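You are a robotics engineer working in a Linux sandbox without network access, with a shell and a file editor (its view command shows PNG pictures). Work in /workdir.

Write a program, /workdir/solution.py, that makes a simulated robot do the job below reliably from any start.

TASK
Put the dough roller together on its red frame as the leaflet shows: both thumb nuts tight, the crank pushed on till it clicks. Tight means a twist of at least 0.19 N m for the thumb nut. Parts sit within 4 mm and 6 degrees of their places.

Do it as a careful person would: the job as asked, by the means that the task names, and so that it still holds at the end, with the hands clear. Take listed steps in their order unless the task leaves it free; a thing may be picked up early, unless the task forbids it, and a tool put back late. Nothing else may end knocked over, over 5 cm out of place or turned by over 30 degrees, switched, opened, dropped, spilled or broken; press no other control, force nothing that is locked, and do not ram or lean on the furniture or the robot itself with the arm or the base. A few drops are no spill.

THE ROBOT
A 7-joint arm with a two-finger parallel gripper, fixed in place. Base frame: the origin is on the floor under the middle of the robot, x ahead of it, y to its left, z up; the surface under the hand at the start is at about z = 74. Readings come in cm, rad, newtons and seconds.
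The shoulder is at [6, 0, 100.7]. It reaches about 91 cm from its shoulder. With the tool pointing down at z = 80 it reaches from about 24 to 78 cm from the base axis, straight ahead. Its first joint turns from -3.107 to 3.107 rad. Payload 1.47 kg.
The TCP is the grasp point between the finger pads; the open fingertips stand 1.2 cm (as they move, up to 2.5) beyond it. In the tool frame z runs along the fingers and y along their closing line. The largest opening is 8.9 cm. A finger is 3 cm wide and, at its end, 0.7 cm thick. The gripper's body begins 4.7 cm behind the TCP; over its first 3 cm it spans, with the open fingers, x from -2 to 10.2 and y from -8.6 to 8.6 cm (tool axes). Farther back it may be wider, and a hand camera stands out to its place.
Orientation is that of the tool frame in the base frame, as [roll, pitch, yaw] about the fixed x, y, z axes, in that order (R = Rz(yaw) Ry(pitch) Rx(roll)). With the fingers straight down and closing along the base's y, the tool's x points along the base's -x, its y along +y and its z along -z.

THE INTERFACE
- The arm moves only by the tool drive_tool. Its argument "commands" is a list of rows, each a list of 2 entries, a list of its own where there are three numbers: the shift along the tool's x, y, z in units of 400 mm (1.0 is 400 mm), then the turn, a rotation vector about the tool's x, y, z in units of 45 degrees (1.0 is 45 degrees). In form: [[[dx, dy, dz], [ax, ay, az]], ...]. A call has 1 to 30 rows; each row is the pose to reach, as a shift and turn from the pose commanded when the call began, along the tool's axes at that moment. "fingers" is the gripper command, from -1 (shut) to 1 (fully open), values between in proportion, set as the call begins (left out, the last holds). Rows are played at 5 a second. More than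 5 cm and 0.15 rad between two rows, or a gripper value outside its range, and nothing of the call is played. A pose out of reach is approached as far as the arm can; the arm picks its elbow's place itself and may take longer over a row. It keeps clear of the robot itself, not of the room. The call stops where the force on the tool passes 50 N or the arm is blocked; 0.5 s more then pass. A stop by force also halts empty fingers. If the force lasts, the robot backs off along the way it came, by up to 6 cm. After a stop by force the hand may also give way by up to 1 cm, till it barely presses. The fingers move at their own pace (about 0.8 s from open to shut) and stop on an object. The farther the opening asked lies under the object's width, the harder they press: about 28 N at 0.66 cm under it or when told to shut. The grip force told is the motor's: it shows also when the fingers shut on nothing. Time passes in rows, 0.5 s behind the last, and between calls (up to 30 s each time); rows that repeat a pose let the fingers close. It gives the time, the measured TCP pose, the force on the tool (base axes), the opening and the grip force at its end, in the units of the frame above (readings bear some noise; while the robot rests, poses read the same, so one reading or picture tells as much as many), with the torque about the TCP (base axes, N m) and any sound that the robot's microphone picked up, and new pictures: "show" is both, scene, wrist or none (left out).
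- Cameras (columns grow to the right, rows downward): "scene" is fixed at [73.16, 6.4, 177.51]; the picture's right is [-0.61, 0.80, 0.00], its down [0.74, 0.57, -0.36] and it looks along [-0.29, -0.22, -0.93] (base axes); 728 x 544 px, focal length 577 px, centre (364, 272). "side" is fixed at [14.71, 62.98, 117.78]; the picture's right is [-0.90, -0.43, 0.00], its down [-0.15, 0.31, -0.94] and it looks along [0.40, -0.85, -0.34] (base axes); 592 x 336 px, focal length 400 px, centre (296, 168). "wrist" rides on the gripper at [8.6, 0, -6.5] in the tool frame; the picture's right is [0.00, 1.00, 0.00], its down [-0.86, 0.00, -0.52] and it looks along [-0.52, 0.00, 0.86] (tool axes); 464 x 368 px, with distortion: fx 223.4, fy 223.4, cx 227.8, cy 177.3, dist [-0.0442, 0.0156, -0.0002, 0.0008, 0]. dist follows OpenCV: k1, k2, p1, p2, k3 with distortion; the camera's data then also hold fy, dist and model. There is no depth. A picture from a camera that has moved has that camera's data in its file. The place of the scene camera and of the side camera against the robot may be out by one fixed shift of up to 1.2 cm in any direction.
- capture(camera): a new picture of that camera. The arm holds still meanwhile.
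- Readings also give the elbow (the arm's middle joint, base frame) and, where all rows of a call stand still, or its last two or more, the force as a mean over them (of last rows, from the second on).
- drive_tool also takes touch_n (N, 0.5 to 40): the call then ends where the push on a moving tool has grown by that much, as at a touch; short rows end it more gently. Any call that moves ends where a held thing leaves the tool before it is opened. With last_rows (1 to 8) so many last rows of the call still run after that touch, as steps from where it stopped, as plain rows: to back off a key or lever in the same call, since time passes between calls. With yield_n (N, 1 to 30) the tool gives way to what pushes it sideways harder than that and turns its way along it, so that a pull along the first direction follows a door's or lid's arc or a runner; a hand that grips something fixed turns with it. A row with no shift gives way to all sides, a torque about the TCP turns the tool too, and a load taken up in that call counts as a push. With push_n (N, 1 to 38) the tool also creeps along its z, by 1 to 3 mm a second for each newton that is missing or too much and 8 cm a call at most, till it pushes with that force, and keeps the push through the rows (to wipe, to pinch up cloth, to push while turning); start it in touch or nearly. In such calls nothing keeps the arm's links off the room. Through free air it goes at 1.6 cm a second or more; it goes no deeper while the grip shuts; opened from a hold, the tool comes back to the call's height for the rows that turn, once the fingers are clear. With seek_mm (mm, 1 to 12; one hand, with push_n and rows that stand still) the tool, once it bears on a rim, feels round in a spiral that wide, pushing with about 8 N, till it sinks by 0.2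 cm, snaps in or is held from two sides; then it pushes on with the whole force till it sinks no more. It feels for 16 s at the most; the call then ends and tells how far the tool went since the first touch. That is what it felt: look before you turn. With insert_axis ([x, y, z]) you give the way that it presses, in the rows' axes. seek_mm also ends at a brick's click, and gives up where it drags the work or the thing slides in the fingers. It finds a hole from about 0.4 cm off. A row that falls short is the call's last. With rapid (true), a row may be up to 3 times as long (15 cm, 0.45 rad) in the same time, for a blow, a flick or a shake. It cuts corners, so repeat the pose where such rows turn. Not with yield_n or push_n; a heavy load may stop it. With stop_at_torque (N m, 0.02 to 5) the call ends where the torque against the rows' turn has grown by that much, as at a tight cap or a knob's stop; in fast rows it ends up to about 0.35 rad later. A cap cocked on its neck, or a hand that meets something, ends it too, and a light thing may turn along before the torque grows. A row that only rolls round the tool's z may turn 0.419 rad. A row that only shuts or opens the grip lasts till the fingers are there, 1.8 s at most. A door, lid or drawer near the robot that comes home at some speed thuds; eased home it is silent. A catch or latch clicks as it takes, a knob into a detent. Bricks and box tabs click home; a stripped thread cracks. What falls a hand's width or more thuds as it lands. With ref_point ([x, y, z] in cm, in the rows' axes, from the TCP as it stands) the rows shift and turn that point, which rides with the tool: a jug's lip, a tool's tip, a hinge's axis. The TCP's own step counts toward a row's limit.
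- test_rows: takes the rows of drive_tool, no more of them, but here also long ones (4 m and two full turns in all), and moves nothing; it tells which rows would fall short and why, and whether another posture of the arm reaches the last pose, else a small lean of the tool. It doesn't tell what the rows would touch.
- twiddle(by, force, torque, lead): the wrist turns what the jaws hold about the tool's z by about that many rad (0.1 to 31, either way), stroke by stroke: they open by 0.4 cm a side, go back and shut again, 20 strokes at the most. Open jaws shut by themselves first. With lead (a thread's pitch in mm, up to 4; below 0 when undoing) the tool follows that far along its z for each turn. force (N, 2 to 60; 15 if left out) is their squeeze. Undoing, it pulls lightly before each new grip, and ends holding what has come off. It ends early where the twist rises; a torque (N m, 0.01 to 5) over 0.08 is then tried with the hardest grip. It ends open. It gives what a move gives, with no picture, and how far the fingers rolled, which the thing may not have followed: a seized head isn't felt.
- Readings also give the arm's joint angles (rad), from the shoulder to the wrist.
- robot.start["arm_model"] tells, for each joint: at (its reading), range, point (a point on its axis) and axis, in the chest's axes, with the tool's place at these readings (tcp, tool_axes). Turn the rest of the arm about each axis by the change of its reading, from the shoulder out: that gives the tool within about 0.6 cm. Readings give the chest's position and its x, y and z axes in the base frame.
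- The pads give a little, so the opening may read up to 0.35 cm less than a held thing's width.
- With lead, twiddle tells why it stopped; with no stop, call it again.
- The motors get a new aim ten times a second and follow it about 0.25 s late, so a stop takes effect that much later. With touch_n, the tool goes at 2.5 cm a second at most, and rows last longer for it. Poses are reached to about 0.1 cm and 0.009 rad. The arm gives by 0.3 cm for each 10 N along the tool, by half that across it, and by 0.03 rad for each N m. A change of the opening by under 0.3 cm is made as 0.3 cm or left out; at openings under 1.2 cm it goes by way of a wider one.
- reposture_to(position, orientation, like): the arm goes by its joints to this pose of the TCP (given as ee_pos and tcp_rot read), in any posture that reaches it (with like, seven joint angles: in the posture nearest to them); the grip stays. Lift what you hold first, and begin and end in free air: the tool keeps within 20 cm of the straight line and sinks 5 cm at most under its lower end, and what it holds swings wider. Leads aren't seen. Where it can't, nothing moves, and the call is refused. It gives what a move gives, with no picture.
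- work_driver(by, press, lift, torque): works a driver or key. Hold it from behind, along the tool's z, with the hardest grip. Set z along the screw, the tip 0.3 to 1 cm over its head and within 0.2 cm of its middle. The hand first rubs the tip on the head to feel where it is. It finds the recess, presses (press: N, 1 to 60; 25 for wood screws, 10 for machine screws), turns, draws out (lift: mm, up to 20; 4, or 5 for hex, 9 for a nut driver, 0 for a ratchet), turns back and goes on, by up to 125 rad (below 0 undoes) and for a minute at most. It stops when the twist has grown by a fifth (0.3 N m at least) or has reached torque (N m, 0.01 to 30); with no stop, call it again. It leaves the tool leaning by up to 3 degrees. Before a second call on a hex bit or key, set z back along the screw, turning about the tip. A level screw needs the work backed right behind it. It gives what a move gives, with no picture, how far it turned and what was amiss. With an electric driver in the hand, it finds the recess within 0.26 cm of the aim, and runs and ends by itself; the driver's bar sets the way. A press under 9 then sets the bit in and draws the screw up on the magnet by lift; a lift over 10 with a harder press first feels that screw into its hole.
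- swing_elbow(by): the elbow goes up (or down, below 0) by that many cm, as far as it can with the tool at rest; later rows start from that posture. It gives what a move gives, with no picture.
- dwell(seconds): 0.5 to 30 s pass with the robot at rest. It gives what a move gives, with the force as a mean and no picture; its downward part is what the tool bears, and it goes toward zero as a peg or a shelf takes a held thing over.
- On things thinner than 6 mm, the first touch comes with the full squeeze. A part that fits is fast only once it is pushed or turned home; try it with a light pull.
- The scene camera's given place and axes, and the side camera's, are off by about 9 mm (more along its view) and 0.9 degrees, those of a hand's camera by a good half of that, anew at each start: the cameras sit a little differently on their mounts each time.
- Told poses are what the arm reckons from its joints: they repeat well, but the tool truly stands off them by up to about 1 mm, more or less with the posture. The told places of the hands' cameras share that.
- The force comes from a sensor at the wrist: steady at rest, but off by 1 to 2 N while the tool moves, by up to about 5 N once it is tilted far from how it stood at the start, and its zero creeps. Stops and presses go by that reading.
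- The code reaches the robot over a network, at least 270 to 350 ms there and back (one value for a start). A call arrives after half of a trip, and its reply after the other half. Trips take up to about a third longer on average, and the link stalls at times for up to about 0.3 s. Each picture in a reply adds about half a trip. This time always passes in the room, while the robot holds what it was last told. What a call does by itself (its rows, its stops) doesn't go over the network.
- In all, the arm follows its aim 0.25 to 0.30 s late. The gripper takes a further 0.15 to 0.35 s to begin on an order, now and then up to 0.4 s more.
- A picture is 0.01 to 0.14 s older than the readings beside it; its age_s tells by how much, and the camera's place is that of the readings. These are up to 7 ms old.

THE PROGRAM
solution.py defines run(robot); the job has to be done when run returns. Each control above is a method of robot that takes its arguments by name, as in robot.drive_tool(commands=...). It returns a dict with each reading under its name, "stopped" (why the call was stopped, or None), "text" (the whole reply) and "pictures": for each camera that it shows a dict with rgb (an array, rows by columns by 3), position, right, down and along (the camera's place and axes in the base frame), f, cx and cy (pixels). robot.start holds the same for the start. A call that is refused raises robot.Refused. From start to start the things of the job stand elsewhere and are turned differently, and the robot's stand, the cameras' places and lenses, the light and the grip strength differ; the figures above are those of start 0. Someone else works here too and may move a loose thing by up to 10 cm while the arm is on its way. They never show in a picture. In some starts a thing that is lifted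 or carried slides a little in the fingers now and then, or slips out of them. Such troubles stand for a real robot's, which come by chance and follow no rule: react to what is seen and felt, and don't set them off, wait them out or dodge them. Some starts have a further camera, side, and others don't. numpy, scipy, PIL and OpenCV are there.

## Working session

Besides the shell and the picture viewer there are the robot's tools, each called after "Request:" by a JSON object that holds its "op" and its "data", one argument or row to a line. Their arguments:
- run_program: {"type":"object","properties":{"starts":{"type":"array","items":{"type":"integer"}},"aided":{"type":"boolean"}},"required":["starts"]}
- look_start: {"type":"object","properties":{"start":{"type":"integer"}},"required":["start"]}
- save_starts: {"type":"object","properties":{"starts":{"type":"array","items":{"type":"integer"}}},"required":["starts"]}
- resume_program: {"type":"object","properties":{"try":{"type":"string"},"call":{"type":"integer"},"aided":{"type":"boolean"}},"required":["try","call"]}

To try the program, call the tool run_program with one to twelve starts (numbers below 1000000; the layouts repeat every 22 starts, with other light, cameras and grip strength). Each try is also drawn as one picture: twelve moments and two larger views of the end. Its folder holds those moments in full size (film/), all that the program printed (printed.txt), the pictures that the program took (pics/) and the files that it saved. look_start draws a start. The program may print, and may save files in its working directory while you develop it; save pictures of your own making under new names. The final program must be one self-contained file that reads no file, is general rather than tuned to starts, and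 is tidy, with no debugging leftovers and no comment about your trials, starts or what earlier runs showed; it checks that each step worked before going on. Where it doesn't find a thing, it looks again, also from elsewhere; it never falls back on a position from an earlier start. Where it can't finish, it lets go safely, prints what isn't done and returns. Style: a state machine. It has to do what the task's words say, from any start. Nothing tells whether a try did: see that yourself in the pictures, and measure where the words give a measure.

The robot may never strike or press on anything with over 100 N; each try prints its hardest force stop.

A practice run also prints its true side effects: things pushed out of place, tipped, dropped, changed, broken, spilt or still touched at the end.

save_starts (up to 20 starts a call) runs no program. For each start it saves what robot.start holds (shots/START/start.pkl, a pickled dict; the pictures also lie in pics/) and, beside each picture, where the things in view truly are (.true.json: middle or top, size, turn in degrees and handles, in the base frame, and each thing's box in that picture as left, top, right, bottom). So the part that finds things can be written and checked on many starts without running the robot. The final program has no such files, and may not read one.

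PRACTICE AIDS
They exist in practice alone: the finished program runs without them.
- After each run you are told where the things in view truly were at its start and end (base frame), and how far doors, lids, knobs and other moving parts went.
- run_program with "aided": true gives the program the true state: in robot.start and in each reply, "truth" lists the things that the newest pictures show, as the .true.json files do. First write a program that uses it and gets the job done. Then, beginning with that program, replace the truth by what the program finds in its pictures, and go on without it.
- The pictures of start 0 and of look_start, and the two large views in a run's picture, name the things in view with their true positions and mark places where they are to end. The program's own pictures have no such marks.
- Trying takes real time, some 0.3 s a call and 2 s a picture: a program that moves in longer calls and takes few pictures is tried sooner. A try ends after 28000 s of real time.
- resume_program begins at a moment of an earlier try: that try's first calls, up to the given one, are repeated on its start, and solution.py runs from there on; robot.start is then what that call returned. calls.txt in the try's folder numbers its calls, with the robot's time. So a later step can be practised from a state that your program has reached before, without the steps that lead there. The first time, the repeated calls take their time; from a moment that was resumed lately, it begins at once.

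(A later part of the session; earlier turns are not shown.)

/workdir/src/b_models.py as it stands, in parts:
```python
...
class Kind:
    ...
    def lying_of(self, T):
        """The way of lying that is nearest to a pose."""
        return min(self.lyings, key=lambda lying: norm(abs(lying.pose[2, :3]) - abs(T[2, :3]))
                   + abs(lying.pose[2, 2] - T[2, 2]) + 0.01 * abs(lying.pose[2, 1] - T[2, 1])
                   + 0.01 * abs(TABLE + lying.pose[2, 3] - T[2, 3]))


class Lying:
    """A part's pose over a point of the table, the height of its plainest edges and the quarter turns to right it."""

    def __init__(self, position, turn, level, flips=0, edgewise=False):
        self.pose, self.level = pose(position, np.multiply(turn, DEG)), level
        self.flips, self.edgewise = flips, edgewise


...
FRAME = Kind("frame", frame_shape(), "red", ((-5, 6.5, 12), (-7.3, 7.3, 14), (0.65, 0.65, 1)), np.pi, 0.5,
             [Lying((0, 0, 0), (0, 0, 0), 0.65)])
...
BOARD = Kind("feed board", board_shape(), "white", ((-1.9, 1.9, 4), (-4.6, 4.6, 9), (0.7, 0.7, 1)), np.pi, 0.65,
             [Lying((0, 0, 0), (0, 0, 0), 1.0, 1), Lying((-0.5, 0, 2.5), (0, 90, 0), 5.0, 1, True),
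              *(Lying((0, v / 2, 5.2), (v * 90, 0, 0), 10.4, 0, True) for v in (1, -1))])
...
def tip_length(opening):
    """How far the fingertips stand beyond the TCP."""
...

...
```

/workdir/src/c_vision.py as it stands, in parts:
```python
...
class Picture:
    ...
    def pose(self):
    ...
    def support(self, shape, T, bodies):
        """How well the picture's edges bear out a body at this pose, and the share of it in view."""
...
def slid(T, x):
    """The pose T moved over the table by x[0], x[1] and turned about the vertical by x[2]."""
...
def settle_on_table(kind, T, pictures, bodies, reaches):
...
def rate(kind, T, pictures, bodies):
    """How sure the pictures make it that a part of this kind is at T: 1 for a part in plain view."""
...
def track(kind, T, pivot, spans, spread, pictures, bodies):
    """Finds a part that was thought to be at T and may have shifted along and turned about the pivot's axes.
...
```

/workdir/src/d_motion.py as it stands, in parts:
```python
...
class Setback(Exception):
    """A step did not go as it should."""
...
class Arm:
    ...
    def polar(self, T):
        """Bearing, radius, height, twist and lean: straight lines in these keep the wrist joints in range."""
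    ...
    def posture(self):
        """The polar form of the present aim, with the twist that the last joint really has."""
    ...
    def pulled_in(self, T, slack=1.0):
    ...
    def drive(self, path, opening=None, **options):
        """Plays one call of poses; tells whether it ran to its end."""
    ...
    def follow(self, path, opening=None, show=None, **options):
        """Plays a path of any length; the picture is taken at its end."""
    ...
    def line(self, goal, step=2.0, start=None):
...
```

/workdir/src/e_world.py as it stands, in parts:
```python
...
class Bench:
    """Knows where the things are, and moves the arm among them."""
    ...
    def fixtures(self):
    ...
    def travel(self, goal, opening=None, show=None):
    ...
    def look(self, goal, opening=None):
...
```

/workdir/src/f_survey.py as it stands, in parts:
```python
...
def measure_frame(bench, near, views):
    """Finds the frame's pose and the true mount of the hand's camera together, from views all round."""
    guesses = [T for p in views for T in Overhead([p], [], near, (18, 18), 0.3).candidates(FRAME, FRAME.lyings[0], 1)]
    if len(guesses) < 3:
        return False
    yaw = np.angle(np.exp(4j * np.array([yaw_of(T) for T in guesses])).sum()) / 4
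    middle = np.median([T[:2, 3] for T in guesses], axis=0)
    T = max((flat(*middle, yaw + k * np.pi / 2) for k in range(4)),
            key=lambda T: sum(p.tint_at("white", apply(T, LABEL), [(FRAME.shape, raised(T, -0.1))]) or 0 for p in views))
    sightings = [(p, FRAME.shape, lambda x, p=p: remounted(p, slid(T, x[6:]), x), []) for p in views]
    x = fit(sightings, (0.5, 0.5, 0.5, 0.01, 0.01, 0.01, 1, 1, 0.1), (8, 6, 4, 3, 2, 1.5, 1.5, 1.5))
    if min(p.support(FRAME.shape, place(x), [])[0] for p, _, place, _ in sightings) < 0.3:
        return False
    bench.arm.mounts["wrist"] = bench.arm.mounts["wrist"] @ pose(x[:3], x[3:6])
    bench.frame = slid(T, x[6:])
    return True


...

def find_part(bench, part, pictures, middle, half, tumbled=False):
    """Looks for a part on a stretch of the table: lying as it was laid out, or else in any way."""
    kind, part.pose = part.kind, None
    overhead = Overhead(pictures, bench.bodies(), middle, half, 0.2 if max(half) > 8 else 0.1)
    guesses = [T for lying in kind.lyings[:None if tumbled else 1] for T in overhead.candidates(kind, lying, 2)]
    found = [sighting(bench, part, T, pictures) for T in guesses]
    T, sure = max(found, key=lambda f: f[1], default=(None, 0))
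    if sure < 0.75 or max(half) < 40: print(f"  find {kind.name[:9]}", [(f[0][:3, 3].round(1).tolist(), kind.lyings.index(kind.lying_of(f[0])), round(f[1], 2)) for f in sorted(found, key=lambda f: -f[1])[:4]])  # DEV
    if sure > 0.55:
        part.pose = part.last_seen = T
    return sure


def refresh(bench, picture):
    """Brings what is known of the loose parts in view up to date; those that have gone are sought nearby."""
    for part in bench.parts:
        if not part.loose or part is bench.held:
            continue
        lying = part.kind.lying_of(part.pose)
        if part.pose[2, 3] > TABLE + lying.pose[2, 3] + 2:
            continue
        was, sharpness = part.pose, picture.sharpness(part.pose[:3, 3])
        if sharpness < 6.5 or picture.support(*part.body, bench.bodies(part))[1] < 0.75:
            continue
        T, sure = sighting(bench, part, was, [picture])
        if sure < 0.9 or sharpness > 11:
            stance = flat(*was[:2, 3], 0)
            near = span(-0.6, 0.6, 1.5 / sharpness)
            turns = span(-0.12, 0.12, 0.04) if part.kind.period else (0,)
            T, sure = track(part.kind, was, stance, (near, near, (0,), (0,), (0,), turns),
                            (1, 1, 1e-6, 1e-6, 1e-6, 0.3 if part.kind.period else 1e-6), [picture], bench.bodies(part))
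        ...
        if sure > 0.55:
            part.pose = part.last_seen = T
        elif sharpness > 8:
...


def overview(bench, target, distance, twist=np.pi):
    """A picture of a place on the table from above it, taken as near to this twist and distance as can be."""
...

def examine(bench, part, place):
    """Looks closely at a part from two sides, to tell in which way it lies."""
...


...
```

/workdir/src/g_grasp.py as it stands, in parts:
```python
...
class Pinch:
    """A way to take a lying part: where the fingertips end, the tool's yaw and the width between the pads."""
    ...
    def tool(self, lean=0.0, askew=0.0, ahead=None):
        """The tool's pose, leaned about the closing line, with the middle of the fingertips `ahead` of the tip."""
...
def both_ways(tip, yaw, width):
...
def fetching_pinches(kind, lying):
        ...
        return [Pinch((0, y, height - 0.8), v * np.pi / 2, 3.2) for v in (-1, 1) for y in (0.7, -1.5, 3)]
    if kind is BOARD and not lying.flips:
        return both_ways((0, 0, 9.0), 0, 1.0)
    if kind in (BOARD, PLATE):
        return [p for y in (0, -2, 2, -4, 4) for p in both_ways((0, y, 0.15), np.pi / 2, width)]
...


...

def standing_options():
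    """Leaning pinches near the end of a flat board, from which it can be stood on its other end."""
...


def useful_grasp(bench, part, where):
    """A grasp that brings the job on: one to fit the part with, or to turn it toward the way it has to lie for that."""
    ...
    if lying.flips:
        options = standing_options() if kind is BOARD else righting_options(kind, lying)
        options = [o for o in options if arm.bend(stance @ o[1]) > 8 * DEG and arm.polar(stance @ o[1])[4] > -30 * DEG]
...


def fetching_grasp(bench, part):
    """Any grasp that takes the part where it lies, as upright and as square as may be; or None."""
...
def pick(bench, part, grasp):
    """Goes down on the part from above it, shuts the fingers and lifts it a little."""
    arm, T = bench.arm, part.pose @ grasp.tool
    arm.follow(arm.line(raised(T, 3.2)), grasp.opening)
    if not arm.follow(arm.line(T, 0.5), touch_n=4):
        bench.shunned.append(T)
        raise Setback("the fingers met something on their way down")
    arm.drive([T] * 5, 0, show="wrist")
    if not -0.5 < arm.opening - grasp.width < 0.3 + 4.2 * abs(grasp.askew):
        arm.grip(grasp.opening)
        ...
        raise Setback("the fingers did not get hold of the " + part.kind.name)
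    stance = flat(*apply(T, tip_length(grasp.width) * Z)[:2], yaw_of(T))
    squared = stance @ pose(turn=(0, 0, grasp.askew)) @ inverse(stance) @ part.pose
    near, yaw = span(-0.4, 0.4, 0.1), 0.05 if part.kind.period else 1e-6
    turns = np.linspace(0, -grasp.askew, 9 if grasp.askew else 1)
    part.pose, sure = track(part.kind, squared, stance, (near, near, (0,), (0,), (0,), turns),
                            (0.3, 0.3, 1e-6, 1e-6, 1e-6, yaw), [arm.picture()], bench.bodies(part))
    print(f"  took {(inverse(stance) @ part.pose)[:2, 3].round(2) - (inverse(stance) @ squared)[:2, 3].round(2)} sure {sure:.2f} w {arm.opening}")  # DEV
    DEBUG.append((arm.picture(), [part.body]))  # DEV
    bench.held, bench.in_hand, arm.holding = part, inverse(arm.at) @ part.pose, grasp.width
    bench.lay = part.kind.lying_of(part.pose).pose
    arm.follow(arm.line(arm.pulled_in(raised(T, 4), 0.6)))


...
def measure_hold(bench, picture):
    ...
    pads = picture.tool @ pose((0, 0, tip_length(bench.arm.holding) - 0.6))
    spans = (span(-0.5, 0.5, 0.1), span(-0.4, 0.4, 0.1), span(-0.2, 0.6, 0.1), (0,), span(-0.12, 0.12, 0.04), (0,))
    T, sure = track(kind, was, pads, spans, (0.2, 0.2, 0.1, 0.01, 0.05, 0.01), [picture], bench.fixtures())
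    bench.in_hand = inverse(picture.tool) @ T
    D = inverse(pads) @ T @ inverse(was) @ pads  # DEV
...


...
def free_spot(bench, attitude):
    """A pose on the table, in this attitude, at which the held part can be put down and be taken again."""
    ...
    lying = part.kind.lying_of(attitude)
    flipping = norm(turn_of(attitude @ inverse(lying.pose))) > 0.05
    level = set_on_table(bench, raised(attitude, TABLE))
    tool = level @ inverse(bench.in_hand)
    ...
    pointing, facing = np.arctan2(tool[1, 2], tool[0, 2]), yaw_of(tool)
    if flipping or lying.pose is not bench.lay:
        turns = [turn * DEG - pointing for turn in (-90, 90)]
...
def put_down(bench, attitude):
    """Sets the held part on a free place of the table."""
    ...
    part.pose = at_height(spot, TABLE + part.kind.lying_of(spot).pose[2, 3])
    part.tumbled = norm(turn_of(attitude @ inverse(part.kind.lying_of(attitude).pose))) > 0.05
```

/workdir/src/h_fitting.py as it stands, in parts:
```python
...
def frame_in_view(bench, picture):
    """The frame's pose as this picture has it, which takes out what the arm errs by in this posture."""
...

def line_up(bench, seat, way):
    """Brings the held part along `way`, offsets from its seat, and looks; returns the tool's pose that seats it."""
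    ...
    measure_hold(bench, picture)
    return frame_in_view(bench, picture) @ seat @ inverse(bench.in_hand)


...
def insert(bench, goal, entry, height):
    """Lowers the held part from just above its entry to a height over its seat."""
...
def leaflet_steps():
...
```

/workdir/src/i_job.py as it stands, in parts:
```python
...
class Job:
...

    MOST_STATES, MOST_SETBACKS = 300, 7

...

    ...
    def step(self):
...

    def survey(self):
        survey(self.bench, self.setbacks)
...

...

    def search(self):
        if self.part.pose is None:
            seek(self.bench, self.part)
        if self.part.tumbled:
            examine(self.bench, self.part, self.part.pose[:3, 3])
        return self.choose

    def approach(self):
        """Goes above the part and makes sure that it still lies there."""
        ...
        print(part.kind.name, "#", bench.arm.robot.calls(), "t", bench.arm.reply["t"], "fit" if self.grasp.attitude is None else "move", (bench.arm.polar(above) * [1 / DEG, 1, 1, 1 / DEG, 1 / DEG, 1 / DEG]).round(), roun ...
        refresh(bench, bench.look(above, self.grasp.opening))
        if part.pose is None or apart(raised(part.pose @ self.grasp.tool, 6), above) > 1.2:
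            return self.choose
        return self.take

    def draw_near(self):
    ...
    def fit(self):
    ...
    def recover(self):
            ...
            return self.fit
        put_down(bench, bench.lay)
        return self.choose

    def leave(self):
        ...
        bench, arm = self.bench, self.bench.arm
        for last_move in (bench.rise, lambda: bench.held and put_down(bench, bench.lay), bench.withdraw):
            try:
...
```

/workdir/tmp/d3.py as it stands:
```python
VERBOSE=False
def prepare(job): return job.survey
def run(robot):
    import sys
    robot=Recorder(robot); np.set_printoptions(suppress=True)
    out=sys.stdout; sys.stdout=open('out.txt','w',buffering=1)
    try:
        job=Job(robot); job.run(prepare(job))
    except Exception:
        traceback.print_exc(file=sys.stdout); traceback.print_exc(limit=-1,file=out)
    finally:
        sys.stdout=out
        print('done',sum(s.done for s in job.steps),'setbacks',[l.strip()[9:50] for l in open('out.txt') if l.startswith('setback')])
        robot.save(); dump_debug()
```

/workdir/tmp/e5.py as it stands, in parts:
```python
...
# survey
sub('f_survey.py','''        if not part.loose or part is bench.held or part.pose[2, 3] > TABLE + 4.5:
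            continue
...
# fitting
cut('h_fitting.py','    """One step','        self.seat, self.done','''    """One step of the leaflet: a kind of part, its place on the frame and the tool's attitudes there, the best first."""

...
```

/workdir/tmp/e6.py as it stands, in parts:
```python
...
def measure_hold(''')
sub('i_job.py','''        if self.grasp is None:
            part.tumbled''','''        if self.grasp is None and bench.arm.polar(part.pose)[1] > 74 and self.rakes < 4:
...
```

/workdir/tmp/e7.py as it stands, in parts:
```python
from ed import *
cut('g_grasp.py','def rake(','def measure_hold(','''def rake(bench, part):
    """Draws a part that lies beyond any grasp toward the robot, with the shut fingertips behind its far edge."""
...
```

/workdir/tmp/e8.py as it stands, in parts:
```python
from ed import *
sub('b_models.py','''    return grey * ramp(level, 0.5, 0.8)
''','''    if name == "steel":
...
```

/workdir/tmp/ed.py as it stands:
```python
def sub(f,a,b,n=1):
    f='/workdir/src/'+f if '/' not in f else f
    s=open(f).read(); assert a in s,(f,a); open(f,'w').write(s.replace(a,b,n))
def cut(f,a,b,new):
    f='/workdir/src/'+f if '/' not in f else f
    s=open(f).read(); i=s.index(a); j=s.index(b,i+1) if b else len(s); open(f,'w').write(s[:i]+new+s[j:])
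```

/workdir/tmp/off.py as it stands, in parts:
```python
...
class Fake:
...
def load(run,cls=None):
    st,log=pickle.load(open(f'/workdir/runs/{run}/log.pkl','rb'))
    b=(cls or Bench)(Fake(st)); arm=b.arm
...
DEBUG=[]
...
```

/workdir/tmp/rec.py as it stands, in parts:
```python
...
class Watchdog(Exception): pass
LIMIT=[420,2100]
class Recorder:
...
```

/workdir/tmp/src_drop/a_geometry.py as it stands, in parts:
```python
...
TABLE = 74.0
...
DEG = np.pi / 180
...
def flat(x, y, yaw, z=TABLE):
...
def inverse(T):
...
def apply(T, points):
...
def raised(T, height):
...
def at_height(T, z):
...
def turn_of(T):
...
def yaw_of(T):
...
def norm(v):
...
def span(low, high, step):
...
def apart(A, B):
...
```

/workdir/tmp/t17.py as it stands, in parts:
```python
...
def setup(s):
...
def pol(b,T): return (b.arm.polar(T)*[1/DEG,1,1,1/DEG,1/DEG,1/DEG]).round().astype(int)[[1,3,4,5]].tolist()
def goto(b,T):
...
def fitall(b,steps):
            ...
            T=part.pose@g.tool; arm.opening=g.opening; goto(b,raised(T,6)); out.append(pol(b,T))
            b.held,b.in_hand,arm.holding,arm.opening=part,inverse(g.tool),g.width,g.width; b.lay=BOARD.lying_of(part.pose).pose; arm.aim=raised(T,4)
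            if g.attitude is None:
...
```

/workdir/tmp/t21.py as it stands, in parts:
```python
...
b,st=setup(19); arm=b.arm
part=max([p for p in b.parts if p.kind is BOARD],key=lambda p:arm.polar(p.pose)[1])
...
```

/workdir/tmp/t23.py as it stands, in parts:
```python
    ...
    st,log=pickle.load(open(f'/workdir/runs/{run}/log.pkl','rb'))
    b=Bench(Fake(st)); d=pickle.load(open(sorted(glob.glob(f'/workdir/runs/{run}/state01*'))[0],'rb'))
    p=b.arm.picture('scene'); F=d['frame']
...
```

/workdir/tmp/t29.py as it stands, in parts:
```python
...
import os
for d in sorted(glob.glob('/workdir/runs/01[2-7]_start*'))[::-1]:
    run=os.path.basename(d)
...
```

```bash
cd /workdir/tmp; cat > e9.py <<'E'
from ed import *
sub('f_survey.py','(8, 6, 4, 3, 2, 1.5, 1.5, 1.5))','(14, 12, 10, 8, 6, 5, 4, 3, 2, 1.5, 1.5))')
sub('b_models.py','''        """The way of lying that is nearest to a pose."""''','''        """The way of lying that is nearest to a pose."""''')
sub('b_models.py','''

class Lying:''','''
    def is_tilted(self, T):
        return norm(abs(self.lying_of(T).pose[2, :3]) - abs(T[2, :3])) > 0.04


class Lying:''')
# ---- finding
sub('f_survey.py','''def find_part(bench''','''def propped(bench, part, T, pictures):
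    """A guess at a loose part's pose, refined on the chance that it leans on something, and how sure it is."""
    kind, bodies = part.kind, bench.bodies(part)
    pivot = pose(apply(T, kind.patch).mean(axis=0))

    def place(x):
        return pivot @ pose(x[:3], x[3:]) @ inverse(pivot) @ T

    U = place(fit([(p, kind.shape, place, bodies) for p in pictures], (1, 1, 1, 0.3, 0.3, 0.3), (12, 10, 8, 6, 5, 4, 3, 2, 2)))
    lowest = apply(U, kind.shape.points)[:, 2].min() - TABLE
    return U, (rate(kind, U, pictures, bodies) - 0.15) * (-0.3 < lowest < 1.3)


def find_part(bench''')
sub('f_survey.py','''    T, sure = max(found, key=lambda f: f[1], default=(None, 0))
''','''    found.sort(key=lambda f: -f[1])
    if tumbled and len(pictures) > 1 and found and found[0][1] < 0.75:
        found += [propped(bench, part, T, pictures) for T, _ in found[:3]]
    T, sure = max(found, key=lambda f: f[1], default=(None, 0))
''')
sub('f_survey.py','''[(f[0][:3, 3].round(1).tolist(), kind.lyings.index(kind.lying_of(f[0])), round(f[1], 2)) for f in sorted(found, key=lambda f: -f[1])[:4]]''','''[(f[0][:3, 3].round(1).tolist(), kind.lyings.index(kind.lying_of(f[0])), "t" * int(kind.is_tilted(f[0])), round(float(f[1]), 2)) for f in sorted(found, key=lambda f: -f[1])[:2]]''')
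sub('f_survey.py','''        if part.pose[2, 3] > TABLE + lying.pose[2, 3] + 2:
''','''        if part.pose[2, 3] > TABLE + lying.pose[2, 3] + 2 or part.kind.is_tilted(part.pose):
''')
cut('f_survey.py','def examine(','def survey(','''def examine(bench, part):
    """Looks closely at a part from two sides, to tell in which way it lies."""
    target = apply(part.pose, part.kind.patch).mean(axis=0)
    twists = (125 * DEG, 235 * DEG)[::1 if bench.arm.posture()[3] < np.pi else -1]
    reach = norm(part.kind.shape.hi.max(axis=0) - part.kind.shape.lo.min(axis=0))
    views = [overview(bench, target, 15 + 0.6 * reach, twist) for twist in twists]
    find_part(bench, part, views, target[:2], (7, 7), tumbled=True)
    DEBUG.extend((p, [part.body] * (part.pose is not None)) for p in views)  # DEV
    part.tumbled = part.pose is None


def seek(bench, part):
    """Looks for a missing part, first where it was last, then all over the table."""
    places = [apply(bench.frame, (x, y, 0)) for x, y in ((-16, -38), (12, -40), (13, -8), (-16, -8), (-14, 24), (12, 24))]
    if part.last_seen is not None:
        places.sort(key=lambda place: norm(place - part.last_seen[:3, 3]))
        places.insert(0, at_height(part.last_seen, TABLE)[:3, 3])
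    for place in places:
        views = []
        for twists in ((np.pi,), (105 * DEG, 255 * DEG))[:2 if part.last_seen is not None else 1]:
            views += [overview(bench, place, 30, twist) for twist in twists]
            for other in bench.parts:
                if other.pose is None and (other is part or not other.tumbled):
                    find_part(bench, other, views, place[:2], (24, 24), other.tumbled)
            if part.pose is not None and part.tumbled:
                examine(bench, part)
            if part.pose is not None:
                return
    part.tumbled = True
    raise Setback("the %s is not to be seen" % part.kind.name)


''')
cut('i_job.py','    def search(self):','    def approach(self):','''    def search(self):
        if self.part.pose is not None:
            examine(self.bench, self.part)
        if self.part.pose is None:
            seek(self.bench, self.part)
        return self.choose

''')
sub('i_job.py','''        refresh(bench, bench.look(above, self.grasp.opening))
        if part.pose is None or apart(raised(part.pose @ self.grasp.tool, 6), above) > 1.2:
            return self.choose
        return self.take
''','''        if part.kind.lying_of(part.pose).edgewise:
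            twist = bench.arm.polar(above)[3]
            picture = overview(bench, apply(part.pose, (0, 0, 0.5)), 24, twist + np.copysign(65 * DEG, np.pi - twist))
        else:
            picture = bench.look(above, self.grasp.opening)
        refresh(bench, picture)
        if part.pose is None or apart(raised(part.pose @ self.grasp.tool, 6), above) > 1.2:
            return self.choose
        return self.take
''')
sub('i_job.py','MOST_STATES, MOST_SETBACKS = 300, 7','MOST_STATES, MOST_SETBACKS = 400, 12')
sub('i_job.py','put_down(bench, bench.lay)\n','put_down(bench, bench.lay.pose)\n')
sub('i_job.py','put_down(bench, bench.lay),','put_down(bench, bench.lay.pose),')
# ---- grasping
sub('g_grasp.py','''    if kind is BOARD and not lying.flips:
        return both_ways((0, 0, 9.0), 0, 1.0)
''','''    if lying.edgewise:
        return both_ways((0, 0, lying.level - 1.6), np.pi / 2 * lying.flips, 1.0)
''')
cut('g_grasp.py','def standing_options(','def useful_grasp(','''def standing_options(lying):
    """Leaning pinches near the end of a board, from which it can be stood on its other end."""
    height, width = (2.8, 1.0) if lying.edgewise else (0.12, 5.0)
    for lean, end in itertools.product((34, 26, 42, -24, -14, -4), (1, -1)):
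        pinch = Pinch((0, end * 4.0, height), end * np.sign(lean) * np.pi / 2, width)
        yield pinch, pinch.tool(lean * DEG), pose(turn=(end * np.pi / 2, 0, 0)) @ lying.pose, 0.0


''')
sub('g_grasp.py','standing_options() if kind','standing_options(lying) if kind')
cut('g_grasp.py','''    arm, T = bench.arm, part.pose @ grasp.tool
''','''    if not arm.follow(arm.line(T, 0.5)''','''    arm, T, lying = bench.arm, part.pose @ grasp.tool, part.kind.lying_of(part.pose)
    if lying.edgewise:
        bench.travel(raised(T, 4), grasp.opening)
    else:
        arm.follow(arm.line(raised(T, 3.2)), grasp.opening)
''')
sub('g_grasp.py','''    arm.drive([T] * 5, 0, show="wrist")
''','''    arm.drive([T] * 5, 0, show="none" if lying.edgewise else "wrist")
''')
cut('g_grasp.py','''    stance = flat(*apply(T, tip_length(grasp.width)''','''    arm.follow(arm.line(arm.pulled_in(raised(T, 4)''','''    stance = flat(*apply(T, tip_length(grasp.width) * Z)[:2], yaw_of(T))
    part.pose = squared = stance @ pose(turn=(0, 0, grasp.askew)) @ inverse(stance) @ part.pose
    if not lying.edgewise:
        near, yaw = span(-0.4, 0.4, 0.1), 0.05 if part.kind.period else 1e-6
        turns = np.linspace(0, -grasp.askew, 9 if grasp.askew else 1)
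        part.pose, sure = track(part.kind, squared, stance, (near, near, (0,), (0,), (0,), turns),
                                (0.3, 0.3, 1e-6, 1e-6, 1e-6, yaw), [arm.picture()], bench.bodies(part))
        print(f"  took {(inverse(stance) @ part.pose)[:2, 3].round(2) - (inverse(stance) @ squared)[:2, 3].round(2)} sure {sure:.2f} w {arm.opening}")  # DEV
        DEBUG.append((arm.picture(), [part.body]))  # DEV
    bench.held, bench.in_hand, bench.lay, arm.holding = part, inverse(arm.at) @ part.pose, lying, grasp.width
''')
sub('g_grasp.py','''    spans = (span(-0.5, 0.5, 0.1), span(-0.4, 0.4, 0.1), span(-0.2, 0.6, 0.1), (0,), span(-0.12, 0.12, 0.04), (0,))
    T, sure = track(kind, was, pads, spans, (0.2, 0.2, 0.1, 0.01, 0.05, 0.01), [picture], bench.fixtures())
''','''    spans = [span(-0.5, 0.5, 0.1), span(-0.4, 0.4, 0.1), span(-0.2, 0.8, 0.1), (0,), span(-0.12, 0.12, 0.04), (0,)]
    spread = [0.2, 0.2, 0.1, 0.01, 0.05, 0.01]
    if bench.lay.edgewise:
        spans[::2], spread[::2] = [(0,)] * 3, [1e-6] * 3
    T, sure = track(kind, was, pads, spans, spread, [picture], bench.fixtures())
''')
sub('g_grasp.py','''    flipping = norm(turn_of(attitude @ inverse(lying.pose))) > 0.05
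''','''    flipping = part.kind.is_tilted(attitude)
''')
sub('g_grasp.py','lying.pose is not bench.lay','lying is not bench.lay')
sub('g_grasp.py','''    part.tumbled = norm(turn_of(attitude @ inverse(part.kind.lying_of(attitude).pose))) > 0.05''','''    part.tumbled = part.kind.is_tilted(attitude)''')
# ---- fitting
sub('h_fitting.py','def line_up(','''def measure_slide(bench, frame):
    """A board between the fingers is edge-on to the hand's camera, so the scene camera tells how far it has slid."""
    arm, none = bench.arm, (0,)
    picture, was = arm.picture("scene"), arm.at @ bench.in_hand
    fitted = [part.body for part in bench.parts if part.fitted]
    for near in (span(-4, 4, 0.25), span(-0.5, 0.5, 0.25)):
        seen, _ = track(FRAME, frame, frame, (near, near, none, none, none, (-0.02, 0, 0.02)),
                        (1, 1, 1, 0.015, 0.015, 0.015), [picture], fitted + [(BOARD.shape, was)])
        arm.mounts["scene"] = inverse(picture.told) @ frame @ inverse(seen) @ picture.pose
    pads = arm.at @ pose((0, 0, tip_length(arm.holding) - 0.6))
    spans = (span(-0.9, 0.9, 0.15), none, span(-0.6, 1.2, 0.15), none, span(-0.18, 0.18, 0.03), none)
    T, sure = track(BOARD, was, pads, spans, (0.3, 1e-6, 0.3, 1e-6, 0.05, 1e-6), [picture], fitted + [(FRAME.shape, frame)])
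    D = inverse(pads) @ T @ inverse(was) @ pads  # DEV
    print(f"  slide {D[:3, 3].round(2)} {(turn_of(D) / DEG).round(1)} sure {sure:.2f} frame {_:.2f}", np.round(picture.support(BOARD.shape, T, fitted + [(FRAME.shape, frame)]), 2))  # DEV
    DEBUG.append((picture, [(BOARD.shape, T), (FRAME.shape, frame)]))  # DEV
    if sure > 0.4:
        bench.in_hand = inverse(arm.at) @ T


def line_up(''')
sub('h_fitting.py','''    return frame_in_view(bench, picture) @ seat @ inverse(bench.in_hand)
''','''    frame = frame_in_view(bench, picture)
    if bench.lay.edgewise:
        measure_slide(bench, frame)
    return frame @ seat @ inverse(bench.in_hand)
''')
sub('/workdir/tmp/t17.py','b.lay=BOARD.lying_of(part.pose).pose','b.lay=BOARD.lying_of(part.pose)')
E
python3 e9.py; cat > t30.py <<'E'
from off import *
import os
for d in sorted(glob.glob('/workdir/runs/01[2-7]_start*'))[::-1]:
    run=os.path.basename(d)
    if run[:3] in('013','015','016'): continue
    st,log=pickle.load(open(d+'/log.pkl','rb')); b=Bench(Fake(st)); arm=b.arm
    s=pickle.load(open(sorted(glob.glob(d+'/state01*'))[0],'rb')); frame=s['frame']; picture=arm.picture('scene'); none=(0,)
    print(run,end=' ')
    for near in (span(-4, 4, 0.25), span(-0.5, 0.5, 0.25)):
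        seen, sure = track(FRAME, frame, frame, (near, near, none, none, none, (-0.02, 0, 0.02)),(1, 1, 1, 0.015, 0.015, 0.015), [picture], [])
        arm.mounts["scene"] = inverse(picture.told) @ frame @ inverse(seen) @ picture.pose
        print((seen-frame)[:3,3].round(2),round(sure,2),end=' ')
    for T,fitted,_,_ in s['parts'][3:5]:
        if T is None or fitted: continue
        U=settle_on_table(BOARD,T,[picture],[(FRAME.shape,frame)],(3,2,1.5,1.5)); print('|',round(apart(T,frame)),(U-T)[:2,3].round(2),round(rate(BOARD,U,[picture],[]),2),end=' ')
    print(apply(inverse(frame),picture.pose[:3,3]).round())
E
python3 t30.py
```

```text
017_start41 [-1.75 -0.88  0.86] 0.79 [-0.02  0.01  0.08] 0.79 | 17 [-0.    0.04] 0.94 | 37 [ 0.04 -0.08] 0.85 [-24.  11. 112.]
017_start38 [0.97 0.64 0.18] 0.75 [0.01 0.   0.  ] 0.75 | 14 [ 0.02 -0.02] 0.84 | 37 [ 0.01 -0.04] 0.89 [-29.  -2. 109.]
017_start29 [ 1.   -2.48 -0.75] 0.82 [ 0.01 -0.   -0.02] 0.82 | 18 [-0.02 -0.01] 0.87 | 20 [-0.03  0.04] 1.03 [-41.  11. 109.]
017_start28 [-0.55  0.87  0.39] 0.87 [-0.   -0.    0.01] 0.86 | 14 [-0.03  0.02] 0.94 | 16 [-0.04  0.02] 1.02 [-23.  -3. 110.]
014_start5 [ 0.82  0.11 -1.07] 0.7 [ 0.02  0.02 -0.11] 0.66 | 14 [-0.01  0.01] 0.88 | 16 [-0.03 -0.01] 0.93 [-20. -12. 107.]
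014_start2 [0. 0. 0.] 0.0 [0. 0. 0.] 0.0 | 20 [-0.26  0.28] 0.0 | 21 [ 0.22 -0.53] 0.57 [-25. -28. 111.]
014_start16 [-0.32 -1.25  0.34] 0.79 [-0.   -0.01  0.02] 0.8 | 14 [-0.04 -0.  ] 0.93 | 37 [ 0.11 -0.01] 0.87 [-34.   6. 107.]
014_start0 [-0.    1.16 -0.86] 0.84 [-0.01 -0.01 -0.08] 0.84 | 18 [-0.04 -0.01] 0.96 | 19 [-0.02  0.02] 1.08 [ 18.  19. 104.]
012_start4 [ 1.98 -1.2   0.21] 0.75 [ 0.01 -0.01  0.01] 0.75 | 20 [-0.12  0.04] 0.79 | 17 [ 0.02 -0.01] 0.85 [-30.  29. 108.]
012_start2 [ 0. -0.  0.] 0.0 [ 0. -0.  0.] 0.0 | 21 [ 0.22 -0.51] 0.57 | 20 [-0.25  0.29] 0.0 [-25. -28. 111.]
012_start1 [ 1.96 -1.   -1.88] 0.82 [ 0.   -0.01 -0.16] 0.82 | 17 [0.01 0.03] 1.2 | 36 [-0.1 -0. ] 0.93 [  1.  11. 115.]
012_start0 [-0.    1.17 -0.85] 0.84 [-0.01 -0.01 -0.08] 0.84 | 18 [-0.04 -0.01] 0.96 | 19 [-0.01  0.01] 1.08 [ 18.  19. 104.]
```

```bash
cd /workdir/tmp; cat > e10.py <<'E'
from ed import *
sub('h_fitting.py','seen, _ = track(FRAME','seen, clear = track(FRAME')
sub('h_fitting.py','frame {_:.2f}','frame {clear:.2f}')
sub('h_fitting.py','    if sure > 0.4:\n        bench.in_hand','    if min(sure, clear) > 0.35:\n        bench.in_hand')
E
python3 e10.py; cat > t31.py <<'E'
from t17 import *
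rng=np.random.default_rng(0)
for s in range(0,22,2):
    b,st=setup(s); arm=b.arm; steps=leaflet_steps(); fitall(b,steps[:8]); step=steps[8]
    part=next(p for p in b.parts if p.kind is BOARD and p.loose); part.bound_for=step.place; out=[]
    part.pose=flat(*part.pose[:2,3],rng.uniform(0,6.3))@BOARD.lyings[1].pose
    try:
        for _ in range(4):
            g=useful_grasp(b,part,part.pose) or fetching_grasp(b,part)
            if g is None: out.append('NONE'); break
            T=part.pose@g.tool; arm.opening=g.opening; goto(b,raised(T,6)); out.append(pol(b,T))
            b.held,b.in_hand,arm.holding,arm.opening=part,inverse(g.tool),g.width,g.width; b.lay=BOARD.lying_of(part.pose); arm.aim=raised(T,4)
            out.append(apply(b.in_hand@np.eye(4),[(0,0,.5)])[0].round(1)[1])
            if g.attitude is None: out.append('fit'); break
            spot=free_spot(b,g.attitude); U=raised(spot,3)@inverse(b.in_hand); out+=[goto(b,U),pol(b,U),BOARD.lyings.index(BOARD.lying_of(spot)),'|']
            part.pose=at_height(spot,TABLE+BOARD.lying_of(spot).pose[2,3]); b.held=None; arm.aim=raised(U,2)
    except Setback as e: out.append(str(e))
    print(s,*out)
E
python3 t31.py; cd ..; sed -i 's/^LIMIT=\[420,2100\]/LIMIT=[560,2700]/' tmp/rec.py; tmp/build.sh tmp/d3.py
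```

```text
0 [62, 139, 26, -22] 0.0 24 [63, 265, -5, -56] 3 | [63, 269, 0, 15] 0.0 fit
2 [61, 172, 26, -4] -0.0 27 [57, 264, -6, -64] 2 | [57, 86, -1, -15] -0.0 fit
4 [61, 88, -1, -34] -0.0 27 [58, 264, -5, -56] 2 | [58, 86, -1, -15] -0.0 fit
6 [65, 84, -3, -34] -0.0 29 [59, 264, -5, -56] 2 | [59, 86, -1, -15] -0.0 fit
8 [65, 204, -13, -6] -0.0 35 [54, 276, -8, 76] 2 | [54, 274, -1, 15] -0.0 fit
10 [63, 58, -14, -22] -0.0 34 [63, 265, -6, -64] 2 | [63, 86, -1, -15] -0.0 fit
12 [62, 125, 20, -28] 0.0 25 [61, 265, -5, -56] 3 | [61, 269, 0, 15] 0.0 fit
14 [66, 177, -4, 0] -0.0 28 [62, 85, -7, -86] 2 | [62, 86, -1, -15] -0.0 fit
16 [71, 236, 0, 0] 0.0 15 [52, 180, 0, 0] 1 | [56, 180, -4, 0] 0.0 30 [47, 277, -10, 85] 3 | [46, 91, 0, -15] 0.0 fit
18 [64, 258, 7, 33] 0.0 20 [64, 265, -5, -56] 3 | [64, 269, 0, 15] 0.0 fit
20 [64, 211, -12, -7] -0.0 32 [54, 84, -8, -76] 2 | [54, 86, -1, -15] -0.0 fit
```

Request:
{"op": "run_program", "data": {
  "starts": [41,38,30,31]
}}

```text
start 41: the program ran to its end; ended at 2196 s after 447 calls; force stops 0; side effects: none; picture: runs/018_start41/film.png
truly, at the start (base frame, cm): brass bearing block middle [48.9, -13.3, 74.9], turned 92.0 degrees; brass bearing block middle [70.8, -24.5, 74.9], turned -120.0 degrees; spacer block middle [51.7, -42.6, 75.7], turned 165.0 degrees; spacer block middle [51.2, -30.7, 75.7], turned -96.0 degrees; top block middle [74.9, -29.7, 75.2], turned -161.0 degrees; top block middle [72.3, -14.5, 75.2], turned 57.0 degrees; long-axled roller middle [54.5, 12.7, 76.4], turned -25.0 degrees; short-axled roller middle [61.3, 10.6, 76.4], turned -25.0 degrees; feed board middle [75.7, -6.1, 74.5], turned -15.0 degrees; feed board middle [77.8, -46.8, 74.5], turned 38.0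 degrees; top plate middle [72.8, 12.8, 74.5], turned 90.0 degrees; crank middle [66.4, -35.5, 74.9], turned -9.0 degrees; thumb nut middle [45.9, -26.7, 74.7], turned 78.0 degrees; thumb nut middle [56.0, -33.3, 74.7], turned 12.0 degrees
truly, at the end (base frame, cm): brass bearing block middle [60.8, -20.0, 80.1], turned 90.0 degrees; spacer block middle [60.8, -6.9, 82.7], turned -90.0 degrees; spacer block middle [60.8, -20.1, 82.7], turned -90.0 degrees; top block middle [60.8, -6.9, 85.7], turned -89.0 degrees; top block middle [60.8, -20.1, 85.7], turned 91.0 degrees; long-axled roller middle [60.7, -13.9, 80.9], turned 0.0 degrees; short-axled roller middle [60.8, -12.9, 84.4], turned 0.0 degrees; feed board middle [56.4, -13.4, 81.9], turned 90.0 degrees; feed board middle [70.0, -9.0, 75.0], turned -87.0 degrees; top plate middle [72.8, 12.8, 74.5], turned 90.0 degrees; crank middle [66.4, -35.5, 74.9], turned -9.0 degrees; thumb nut middle [45.9, -26.7, 74.7], turned 78.0 degrees; thumb nut middle [56.0, -33.3, 74.7], turned 12.0 degrees; roller rest middle [58.0, 11.6, 75.0], turned -115.0 degrees; leaflet middle [93.2, -13.5, 87.3], turned -90.0 degrees
Traceback (most recent call last):
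  File "solution.py", line 1928, in call
    if len(s.log)>=LIMIT[0] or time.time()-s.t0>LIMIT[1]: raise Watchdog('limit')
                                                          ^^^^^^^^^^^^^^^^^^^^^^^
<run_path>.Watchdog: limit
done 9 setbacks ['the part has left the fingers', 'the part has left the fingers', 'the feed board is not to be seen', 'the feed board is not to be seen', 'the feed board is not to be seen', 'the feed board is not to be seen', 'the feed board is not to be seen', 'the feed board is not to be seen', 'the feed board is not to be seen', 'the feed board is not to be seen', 'the feed board is not to be seen', 'the feed board is not to be seen', 'the feed board is not to be seen']
real 2707 in calls 1987

start 38: the program ran to its end; ended at 1032 s after 307 calls; force stops 0; side effects: none; picture: runs/018_start38/film.png
truly, at the start (base frame, cm): brass bearing block middle [34.9, 35.6, 74.9], turned 61.0 degrees; brass bearing block middle [67.0, 3.4, 74.9], turned 91.0 degrees; spacer block middle [67.1, 42.6, 75.7], turned 65.0 degrees; spacer block middle [48.9, 26.6, 75.7], turned -5.0 degrees; top block middle [60.1, 21.0, 75.2], turned 4.0 degrees; top block middle [63.6, 51.2, 75.2], turned 78.0 degrees; long-axled roller middle [25.4, 54.3, 76.4], turned 19.0 degrees; short-axled roller middle [31.7, 57.5, 76.4], turned 19.0 degrees; feed board middle [51.6, 54.5, 74.5], turned -158.0 degrees; feed board middle [76.7, 13.0, 74.5], turned -155.0 degrees; top plate middle [40.3, 63.3, 74.5], turned -49.0 degrees; crank middle [73.0, 37.1, 74.9], turned 32.0 degrees; thumb nut middle [62.8, 26.0, 74.7], turned -78.0 degrees; thumb nut middle [86.7, 26.8, 74.7], turned 58.0 degrees; roller rest middle [28.6, 56.0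, 75.0], turned -71.0 degrees
truly, at the end (base frame, cm): brass bearing block middle [57.3, 35.8, 80.1], turned -45.0 degrees; brass bearing block middle [47.8, 45.2, 80.1], turned 135.0 degrees; spacer block middle [47.8, 45.2, 82.7], turned 135.0 degrees; spacer block middle [57.2, 35.9, 82.7], turned -45.0 degrees; top block middle [57.3, 35.9, 85.7], turned -45.0 degrees; top block middle [47.9, 45.2, 85.7], turned 136.0 degrees; long-axled roller middle [52.8, 40.4, 80.9], turned -135.0 degrees; short-axled roller middle [52.1, 40.9, 84.4], turned 45.0 degrees; feed board middle [49.4, 37.4, 81.9], turned 135.0 degrees; feed board middle [55.6, 43.7, 81.9], turned 135.0 degrees; top plate middle [52.6, 40.6, 87.4], turned -45.0 degrees; crank middle [60.2, 32.9, 78.7], turned 51.0 degrees; thumb nut middle [58.6, 37.2, 88.7], turned -107.0 degrees; thumb nut middle [46.5, 43.8, 88.7], turned 45.0 degrees
done 14 setbacks ['the fingers did not get hold of the brass', 'the part has left the fingers', 'the part has left the fingers']
real 1305 in calls 1187

start 30: the program ran to its end; ended at 883 s after 248 calls; force stops 0; side effects: none; picture: runs/018_start30/film.png
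truly, at the start (base frame, cm): brass bearing block middle [47.2, -2.4, 74.9], turned -54.0 degrees; brass bearing block middle [75.0, -47.4, 74.9], turned -79.0 degrees; spacer block middle [60.5, -38.3, 75.7], turned 115.0 degrees; spacer block middle [72.1, -38.2, 75.7], turned 80.0 degrees; top block middle [59.9, -43.2, 75.2], turned 126.0 degrees; top block middle [34.5, -18.8, 75.2], turned -62.0 degrees; long-axled roller middle [47.6, 11.3, 76.4], turned 19.0 degrees; short-axled roller middle [53.9, 14.5, 76.4], turned 19.0 degrees; feed board middle [67.0, -2.3, 74.5], turned -76.0 degrees; feed board middle [68.3, -17.6, 74.5], turned -82.0 degrees; top plate middle [67.3, 14.3, 74.5], turned 105.0 degrees; crank middle [62.0, -30.3, 74.9], turned 22.0 degrees; thumb nut middle [52.2, -49.1, 74.7], turned -32.0 degrees; thumb nut middle [54.0, -30.0, 74.7], turned -84.0 degrees; roller rest middle [50.9, 12.9, 75.0], turned -71.0 degrees
truly, at the end (base frame, cm): brass bearing block middle [55.8, -20.1, 80.1], turned -90.0 degrees; brass bearing block middle [55.8, -6.8, 80.1], turned -90.0 degrees; spacer block middle [55.8, -20.0, 82.7], turned 90.0 degrees; spacer block middle [55.8, -6.8, 82.7], turned 90.0 degrees; top block middle [55.8, -6.8, 85.7], turned 90.0 degrees; top block middle [55.8, -20.1, 85.7], turned -91.0 degrees; long-axled roller middle [55.8, -13.7, 80.9], turned -180.0 degrees; short-axled roller middle [55.8, -13.0, 84.4], turned 0.0 degrees; feed board middle [51.4, -13.4, 81.9], turned -90.0 degrees; feed board middle [60.2, -13.4, 81.9], turned 90.0 degrees; top plate middle [55.8, -13.4, 87.4], turned -90.0 degrees; crank middle [55.8, -24.3, 78.7], turned 129.0 degrees; thumb nut middle [53.8, -6.9, 88.7], turned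 -41.0 degrees; thumb nut middle [57.8, -20.1, 88.7], turned -80.0 degrees; roller rest middle [50.4, 12.8, 75.0], turned -71.0 degrees
done 14 setbacks ['the fingers did not get hold of the feed ']
real 1065 in calls 980

start 31: the program ran to its end; ended at 932 s after 259 calls; force stops 0; side effects: none; picture: runs/018_start31/film.png
truly, at the start (base frame, cm): brass bearing block middle [44.9, -16.5, 74.9], turned 43.0 degrees; brass bearing block middle [45.9, -25.8, 74.9], turned 50.0 degrees; spacer block middle [74.0, -26.6, 75.7], turned -10.0 degrees; spacer block middle [56.1, -32.2, 75.7], turned 70.0 degrees; top block middle [54.7, -24.7, 75.2], turned -14.0 degrees; top block middle [74.9, -35.4, 75.2], turned 167.0 degrees; long-axled roller middle [52.8, 17.2, 76.4], turned 11.0 degrees; short-axled roller middle [59.5, 19.4, 76.4], turned 11.0 degrees; feed board middle [74.3, -3.8, 74.5], turned -52.0 degrees; feed board middle [41.4, -3.5, 74.5], turned 139.0 degrees; top plate middle [73.8, 17.2, 74.5], turned 13.0 degrees; crank middle [66.4, -31.2, 74.9], turned -5.0 degrees; thumb nut middle [69.9, -43.5, 74.7], turned 143.0 degrees; thumb nut middle [72.0, -15.8, 74.7], turned -162.0 degrees; roller rest middle [56.2, 18.4, 75.0], turned -79.0 degrees
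truly, at the end (base frame, cm): brass bearing block middle [60.8, -15.1, 80.1], turned 90.0 degrees; brass bearing block middle [60.8, -1.8, 80.1], turned 90.0 degrees; spacer block middle [60.8, -1.8, 82.7], turned -90.0 degrees; spacer block middle [60.8, -15.1, 82.7], turned 90.0 degrees; top block middle [60.8, -15.1, 85.7], turned 90.0 degrees; top block middle [60.8, -1.8, 85.7], turned 90.0 degrees; long-axled roller middle [60.9, -8.7, 80.9], turned 180.0 degrees; short-axled roller middle [60.8, -7.9, 84.4], turned 0.0 degrees; feed board middle [65.2, -8.4, 81.9], turned 90.0 degrees; feed board middle [56.4, -8.4, 81.9], turned -90.0 degrees; top plate middle [60.8, -8.4, 87.4], turned 90.0 degrees; crank middle [60.9, -19.3, 78.7], turned 169.0 degrees; thumb nut middle [58.8, -1.9, 88.7], turned 142.0 degrees; thumb nut middle [62.8, -15.1, 88.7], turned 169.0 degrees
done 14 setbacks []
real 1117 in calls 1029
```

```bash
cd /workdir; python3 tmp/t22.py 18; cat runs/018_start30/out.txt | cut -c1-200 | sed -n '/feed board #/,$p'; echo; cat runs/018_start38/out.txt | cut -c1-170 | grep -B4 -A7 setback; grep -h slide runs/018*/out.txt
```

```text
018_start30 br br' br lo sp sp' sp sh to to fe' fe' fe' fe fe' fe to th th cr
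018_start31 br br lo sp sp' sp sh to to' to fe' fe fe' fe' fe to th th' th cr
018_start38 br br brLOST br br lo(0.22) sp sp' sp sh to to' to fe' fe' fe fe' fe to' to thLOST th th' th cr' cr
018_start41 br br lo sp sp sh to to'LOST to' to' to fe' fe' fe fe' feLOST
feed board # 125 t 337.9 move [  2.  60.  83. 102.   7. -33.] 6.5
setback: the fingers did not get hold of the feed board
feed board # 131 t 354.0 move [  2.  60.  83. 102.   7. -33.] 6.5
  see feed boar moved 0.93 sure 0.44
  find feed boar [([67.5, -5.2, 74.0], 0, '', 1.2), ([68.2, -8.0, 74.0], 0, '', 0.0)]
feed board # 132 t 355.2 move [ -1.  60.  83. 105.   9. -33.] 6.5
  took [ 0.04 -0.1 ] sure 0.94 w 5.01
  hold [0.01 0.   0.11] [-0.   0.1  0. ] sure 0.98 w 5.01
feed board # 142 t 378.1 fit [  0.  61.  92. 180.  15.   0.] 2.5
  hold [-0.   -0.15 -0.  ] [-0.2 -0.  -0. ] sure 0.26 w 1.0
  frame [-0.07 -0.01] -0.07
  slide [-0.08  0.   -0.02] [-0.  -0.1  0. ] sure 0.88 frame 0.61 [0.63 0.81]
  lowered [-0.06  0.02 -0.07] want -0.05 F [ 0.8 -0.2  0. ]
  pulled [-0.05  0.13 -0.08] F [ 1.1 -0.4  0.3] w 1.0 False
  seated [-0.01  0.07  0.08] [-0.5 -1.   0.2] sure 1.02
feed board # 159 t 421.6 move [-19.  66.  83. 116.  -6.  13.] 6.5
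  took [-0.12 -0.04] sure 0.85 w 5.04
  hold [ 0.04 -0.21 -0.05] [-0.1 -0.1  0.1] sure 1.09 w 5.04
feed board # 170 t 452.6 fit [-39.  55.  92. 180.  15.   0.] 2.5
  hold [-0.   -0.08  0.  ] [-0.4 -0.  -0.4] sure 0.37 w 1.0
  frame [-0.14 -0.02] 0.01
  slide [-0.05 -0.   -0.  ] [-0.  -0.7  0. ] sure 0.77 frame 0.70 [0.55 0.88]
  lowered [0.03 0.03 0.01] want -0.05 F [1.1 1.5 1.4]
  pulled [-0.02  0.11  0.  ] F [ 0.6 -0.5  1.4] w 1.0 False
  seated [-0.04 -0.05  0.11] [0.5 0.9 0.3] sure 1.09
top plate # 188 t 501.7 fit [13. 63. 82. 91.  0.  0.] 6.9
  took [-0.07 -0.06] sure 0.93 w 5.4
  hold [ 0.17 -0.18 -0.02] [-0.1 -0.1  0.1] sure 1.05 w 5.4
  frame [ 0.02 -0.01] -0.03
  lowered [0.   0.05 0.07] want -0.20 F [ 0.3  0.6 -1.5]
  seated [-0.02 -0.08  0.03] [ 0.   0.  -0.1] sure 0.93
thumb nut # 201 t 533.1 fit [-32.  56.  83. 167.   0.   0.] 4.1
  took [-0.04 -0.13] sure 0.53 w 2.48
  hold [-0.09 -0.13  0.06] [ 0. -0. -0.] sure 0.93 w 2.48
  frame [-0.01  0.03] 0.03
  lowered [-0.09 -0.    0.58] want -0.20 F [-0.3  1.4  0.4]
  twiddled [0.02 0.03 0.24] 619.1 ['fingers rolled: 19.373', 'strokes: 7'] None
  twiddled [ 0.09 -0.01 -0.02] 686.4 ['fingers rolled: 12.601', 'strokes: 7', 'stopped: the twist at the wrist rose to the torque asked for'] the twist at the wrist rose to the torque asked for
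  seated [-0.01  0.02  0.03] [-0.5  0.2  0. ] sure 1.01
thumb nut # 214 t 689.6 fit [-47.  67.  83. 182.   0.   0.] 4.1
  took [-0.11 -0.05] sure 0.52 w 2.6
  hold [ 0.04 -0.06  0.02] [-0.1 -0.   0. ] sure 0.94 w 2.6
  frame [ 0.03 -0.  ] -0.03
  lowered [ 0.   -0.01  0.64] want -0.20 F [-0.5  1.   0.9]
  twiddled [-0.05  0.01  0.27] 775.8 ['fingers rolled: 18.5', 'strokes: 7'] None
  twiddled [-0.06  0.02  0.03] 844.9 ['fingers rolled: 13.474', 'strokes: 7', 'stopped: the twist at the wrist rose to the torque asked for'] the twist at the wrist rose to the torque asked for
  seated [-0.02  0.    0.01] [-0.1 -0.9  0. ] sure 1.12
crank # 227 t 848.2 fit [-27.  66.  83. 140.   0.   0.] 3.2
  took [ 0.29 -0.58] sure 0.72 w 1.79
  hold [-0.31 -0.36  0.  ] [-0.1 -0.2  0.3] sure 1.26 w 1.79
  frame [-0.01  0.11] -0.02
  slid [-0.1  -0.06  0.07] [ 0.4 -0.2 -0.4] snap
  seated [-0.   -0.    0.01] [ 0.2 -0.3  0. ] sure 0.95
The dough roller is put together.

  find brass bea [([15.1, 81.0, 74.0], 0, '', 0.33), ([19.1, 85.1, 74.0], 0, '', 0.29)]
brass bearing block # 6 t 24.9 fit [ 51.  46.  83. 100.   0.   0.] 3.4
setback: the fingers did not get hold of the brass bearing block
brass bearing block # 12 t 69.6 fit [ 51.  46.  83. 100.   0.   0.] 3.4
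  see brass bea moved 0.66 sure 0.03
  find brass bea [([35.8, 40.2, 74.0], 0, '', 0.27), ([36.9, 39.4, 74.0], 0, '', 0.12)]
  find brass bea [([34.4, 41.0, 74.0], 0, '', 0.93), ([36.0, 40.3, 74.0], 0, '', 0.18)]
  find brass bea []
brass bearing block # 14 t 74.7 fit [ 55.  50.  83. 104.   0.   0.] 3.4
  took [-0.05  0.1 ] sure 1.10 w 1.87
setback: the part has left the fingers
  lost at [-12.4  13.3   4. ] # 19
  find brass bea [([35.0, 41.6, 74.0], 0, '', 1.19), ([35.0, 41.6, 75.8], 3, '', 1.08)]
  find brass bea []
  find brass bea [([35.0, 41.6, 74.0], 0, '', 1.41), ([35.0, 41.6, 75.8], 3, '', 1.24)]
brass bearing block # 24 t 102.2 fit [ 55.  51.  83. 305.   0.   0.] 3.4
  took [-0.02 -0.04] sure 1.85 w 1.92
  hold [ 0.25 -0.05 -0.1 ] [-0.  -0.1 -0.1] sure 1.65 w 1.87
--
  lowered [0.07 0.06 0.06] want -0.20 F [ 0.4  0.8 -1.8]
  seated [ 0.07 -0.01 -0.  ] [-0.1  0.4 -0.3] sure 0.94
thumb nut # 230 t 610.3 fit [ 25.  62.  83. 185.   0.   0.] 4.1
  took [-0.06 -0.01] sure 0.75 w 2.47
setback: the part has left the fingers
  lost at [ -3.1 -17.4  12.9] # 236
  find thumb nut [([62.7, 26.1, 74.0], 0, '', 1.13), ([62.6, 26.0, 75.5], 2, '', 0.78)]
  find thumb nut [([62.8, 26.1, 74.0], 0, '', 1.13), ([62.6, 26.2, 75.5], 2, '', 0.42)]
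thumb nut # 240 t 638.0 fit [ 25.  62.  83. 185.   0.   0.] 4.1
  took [-0.03  0.05] sure 0.72 w 2.47
  hold [ 0.03  0.05 -0.02] [ 0.  -0.3  0. ] sure 0.74 w 2.47
  frame [-0.02  0.01] 0.02
  slide [-0.08  0.   -0.02] [-0.  -0.1  0. ] sure 0.88 frame 0.61 [0.63 0.81]
  slide [-0.05 -0.   -0.  ] [-0.  -0.7  0. ] sure 0.77 frame 0.70 [0.55 0.88]
  slide [ 0.12  0.   -0.12] [-0.  -0.3  0. ] sure 0.88 frame 0.49 [0.63 0.84]
  slide [0.13 0.   0.01] [-0.  -0.3  0. ] sure 0.76 frame 0.55 [0.54 0.87]
  slide [-0.02  0.    0.08] [-0.   0.4  0. ] sure 0.93 frame 0.59 [0.66 0.79]
  slide [-0.09 -0.    0.04] [-0. -0. -0.] sure 0.87 frame 0.69 [0.61 0.88]
  slide [0.01 0.   0.01] [-0.   0.5  0. ] sure 0.90 frame 0.49 [0.65 0.84]
```

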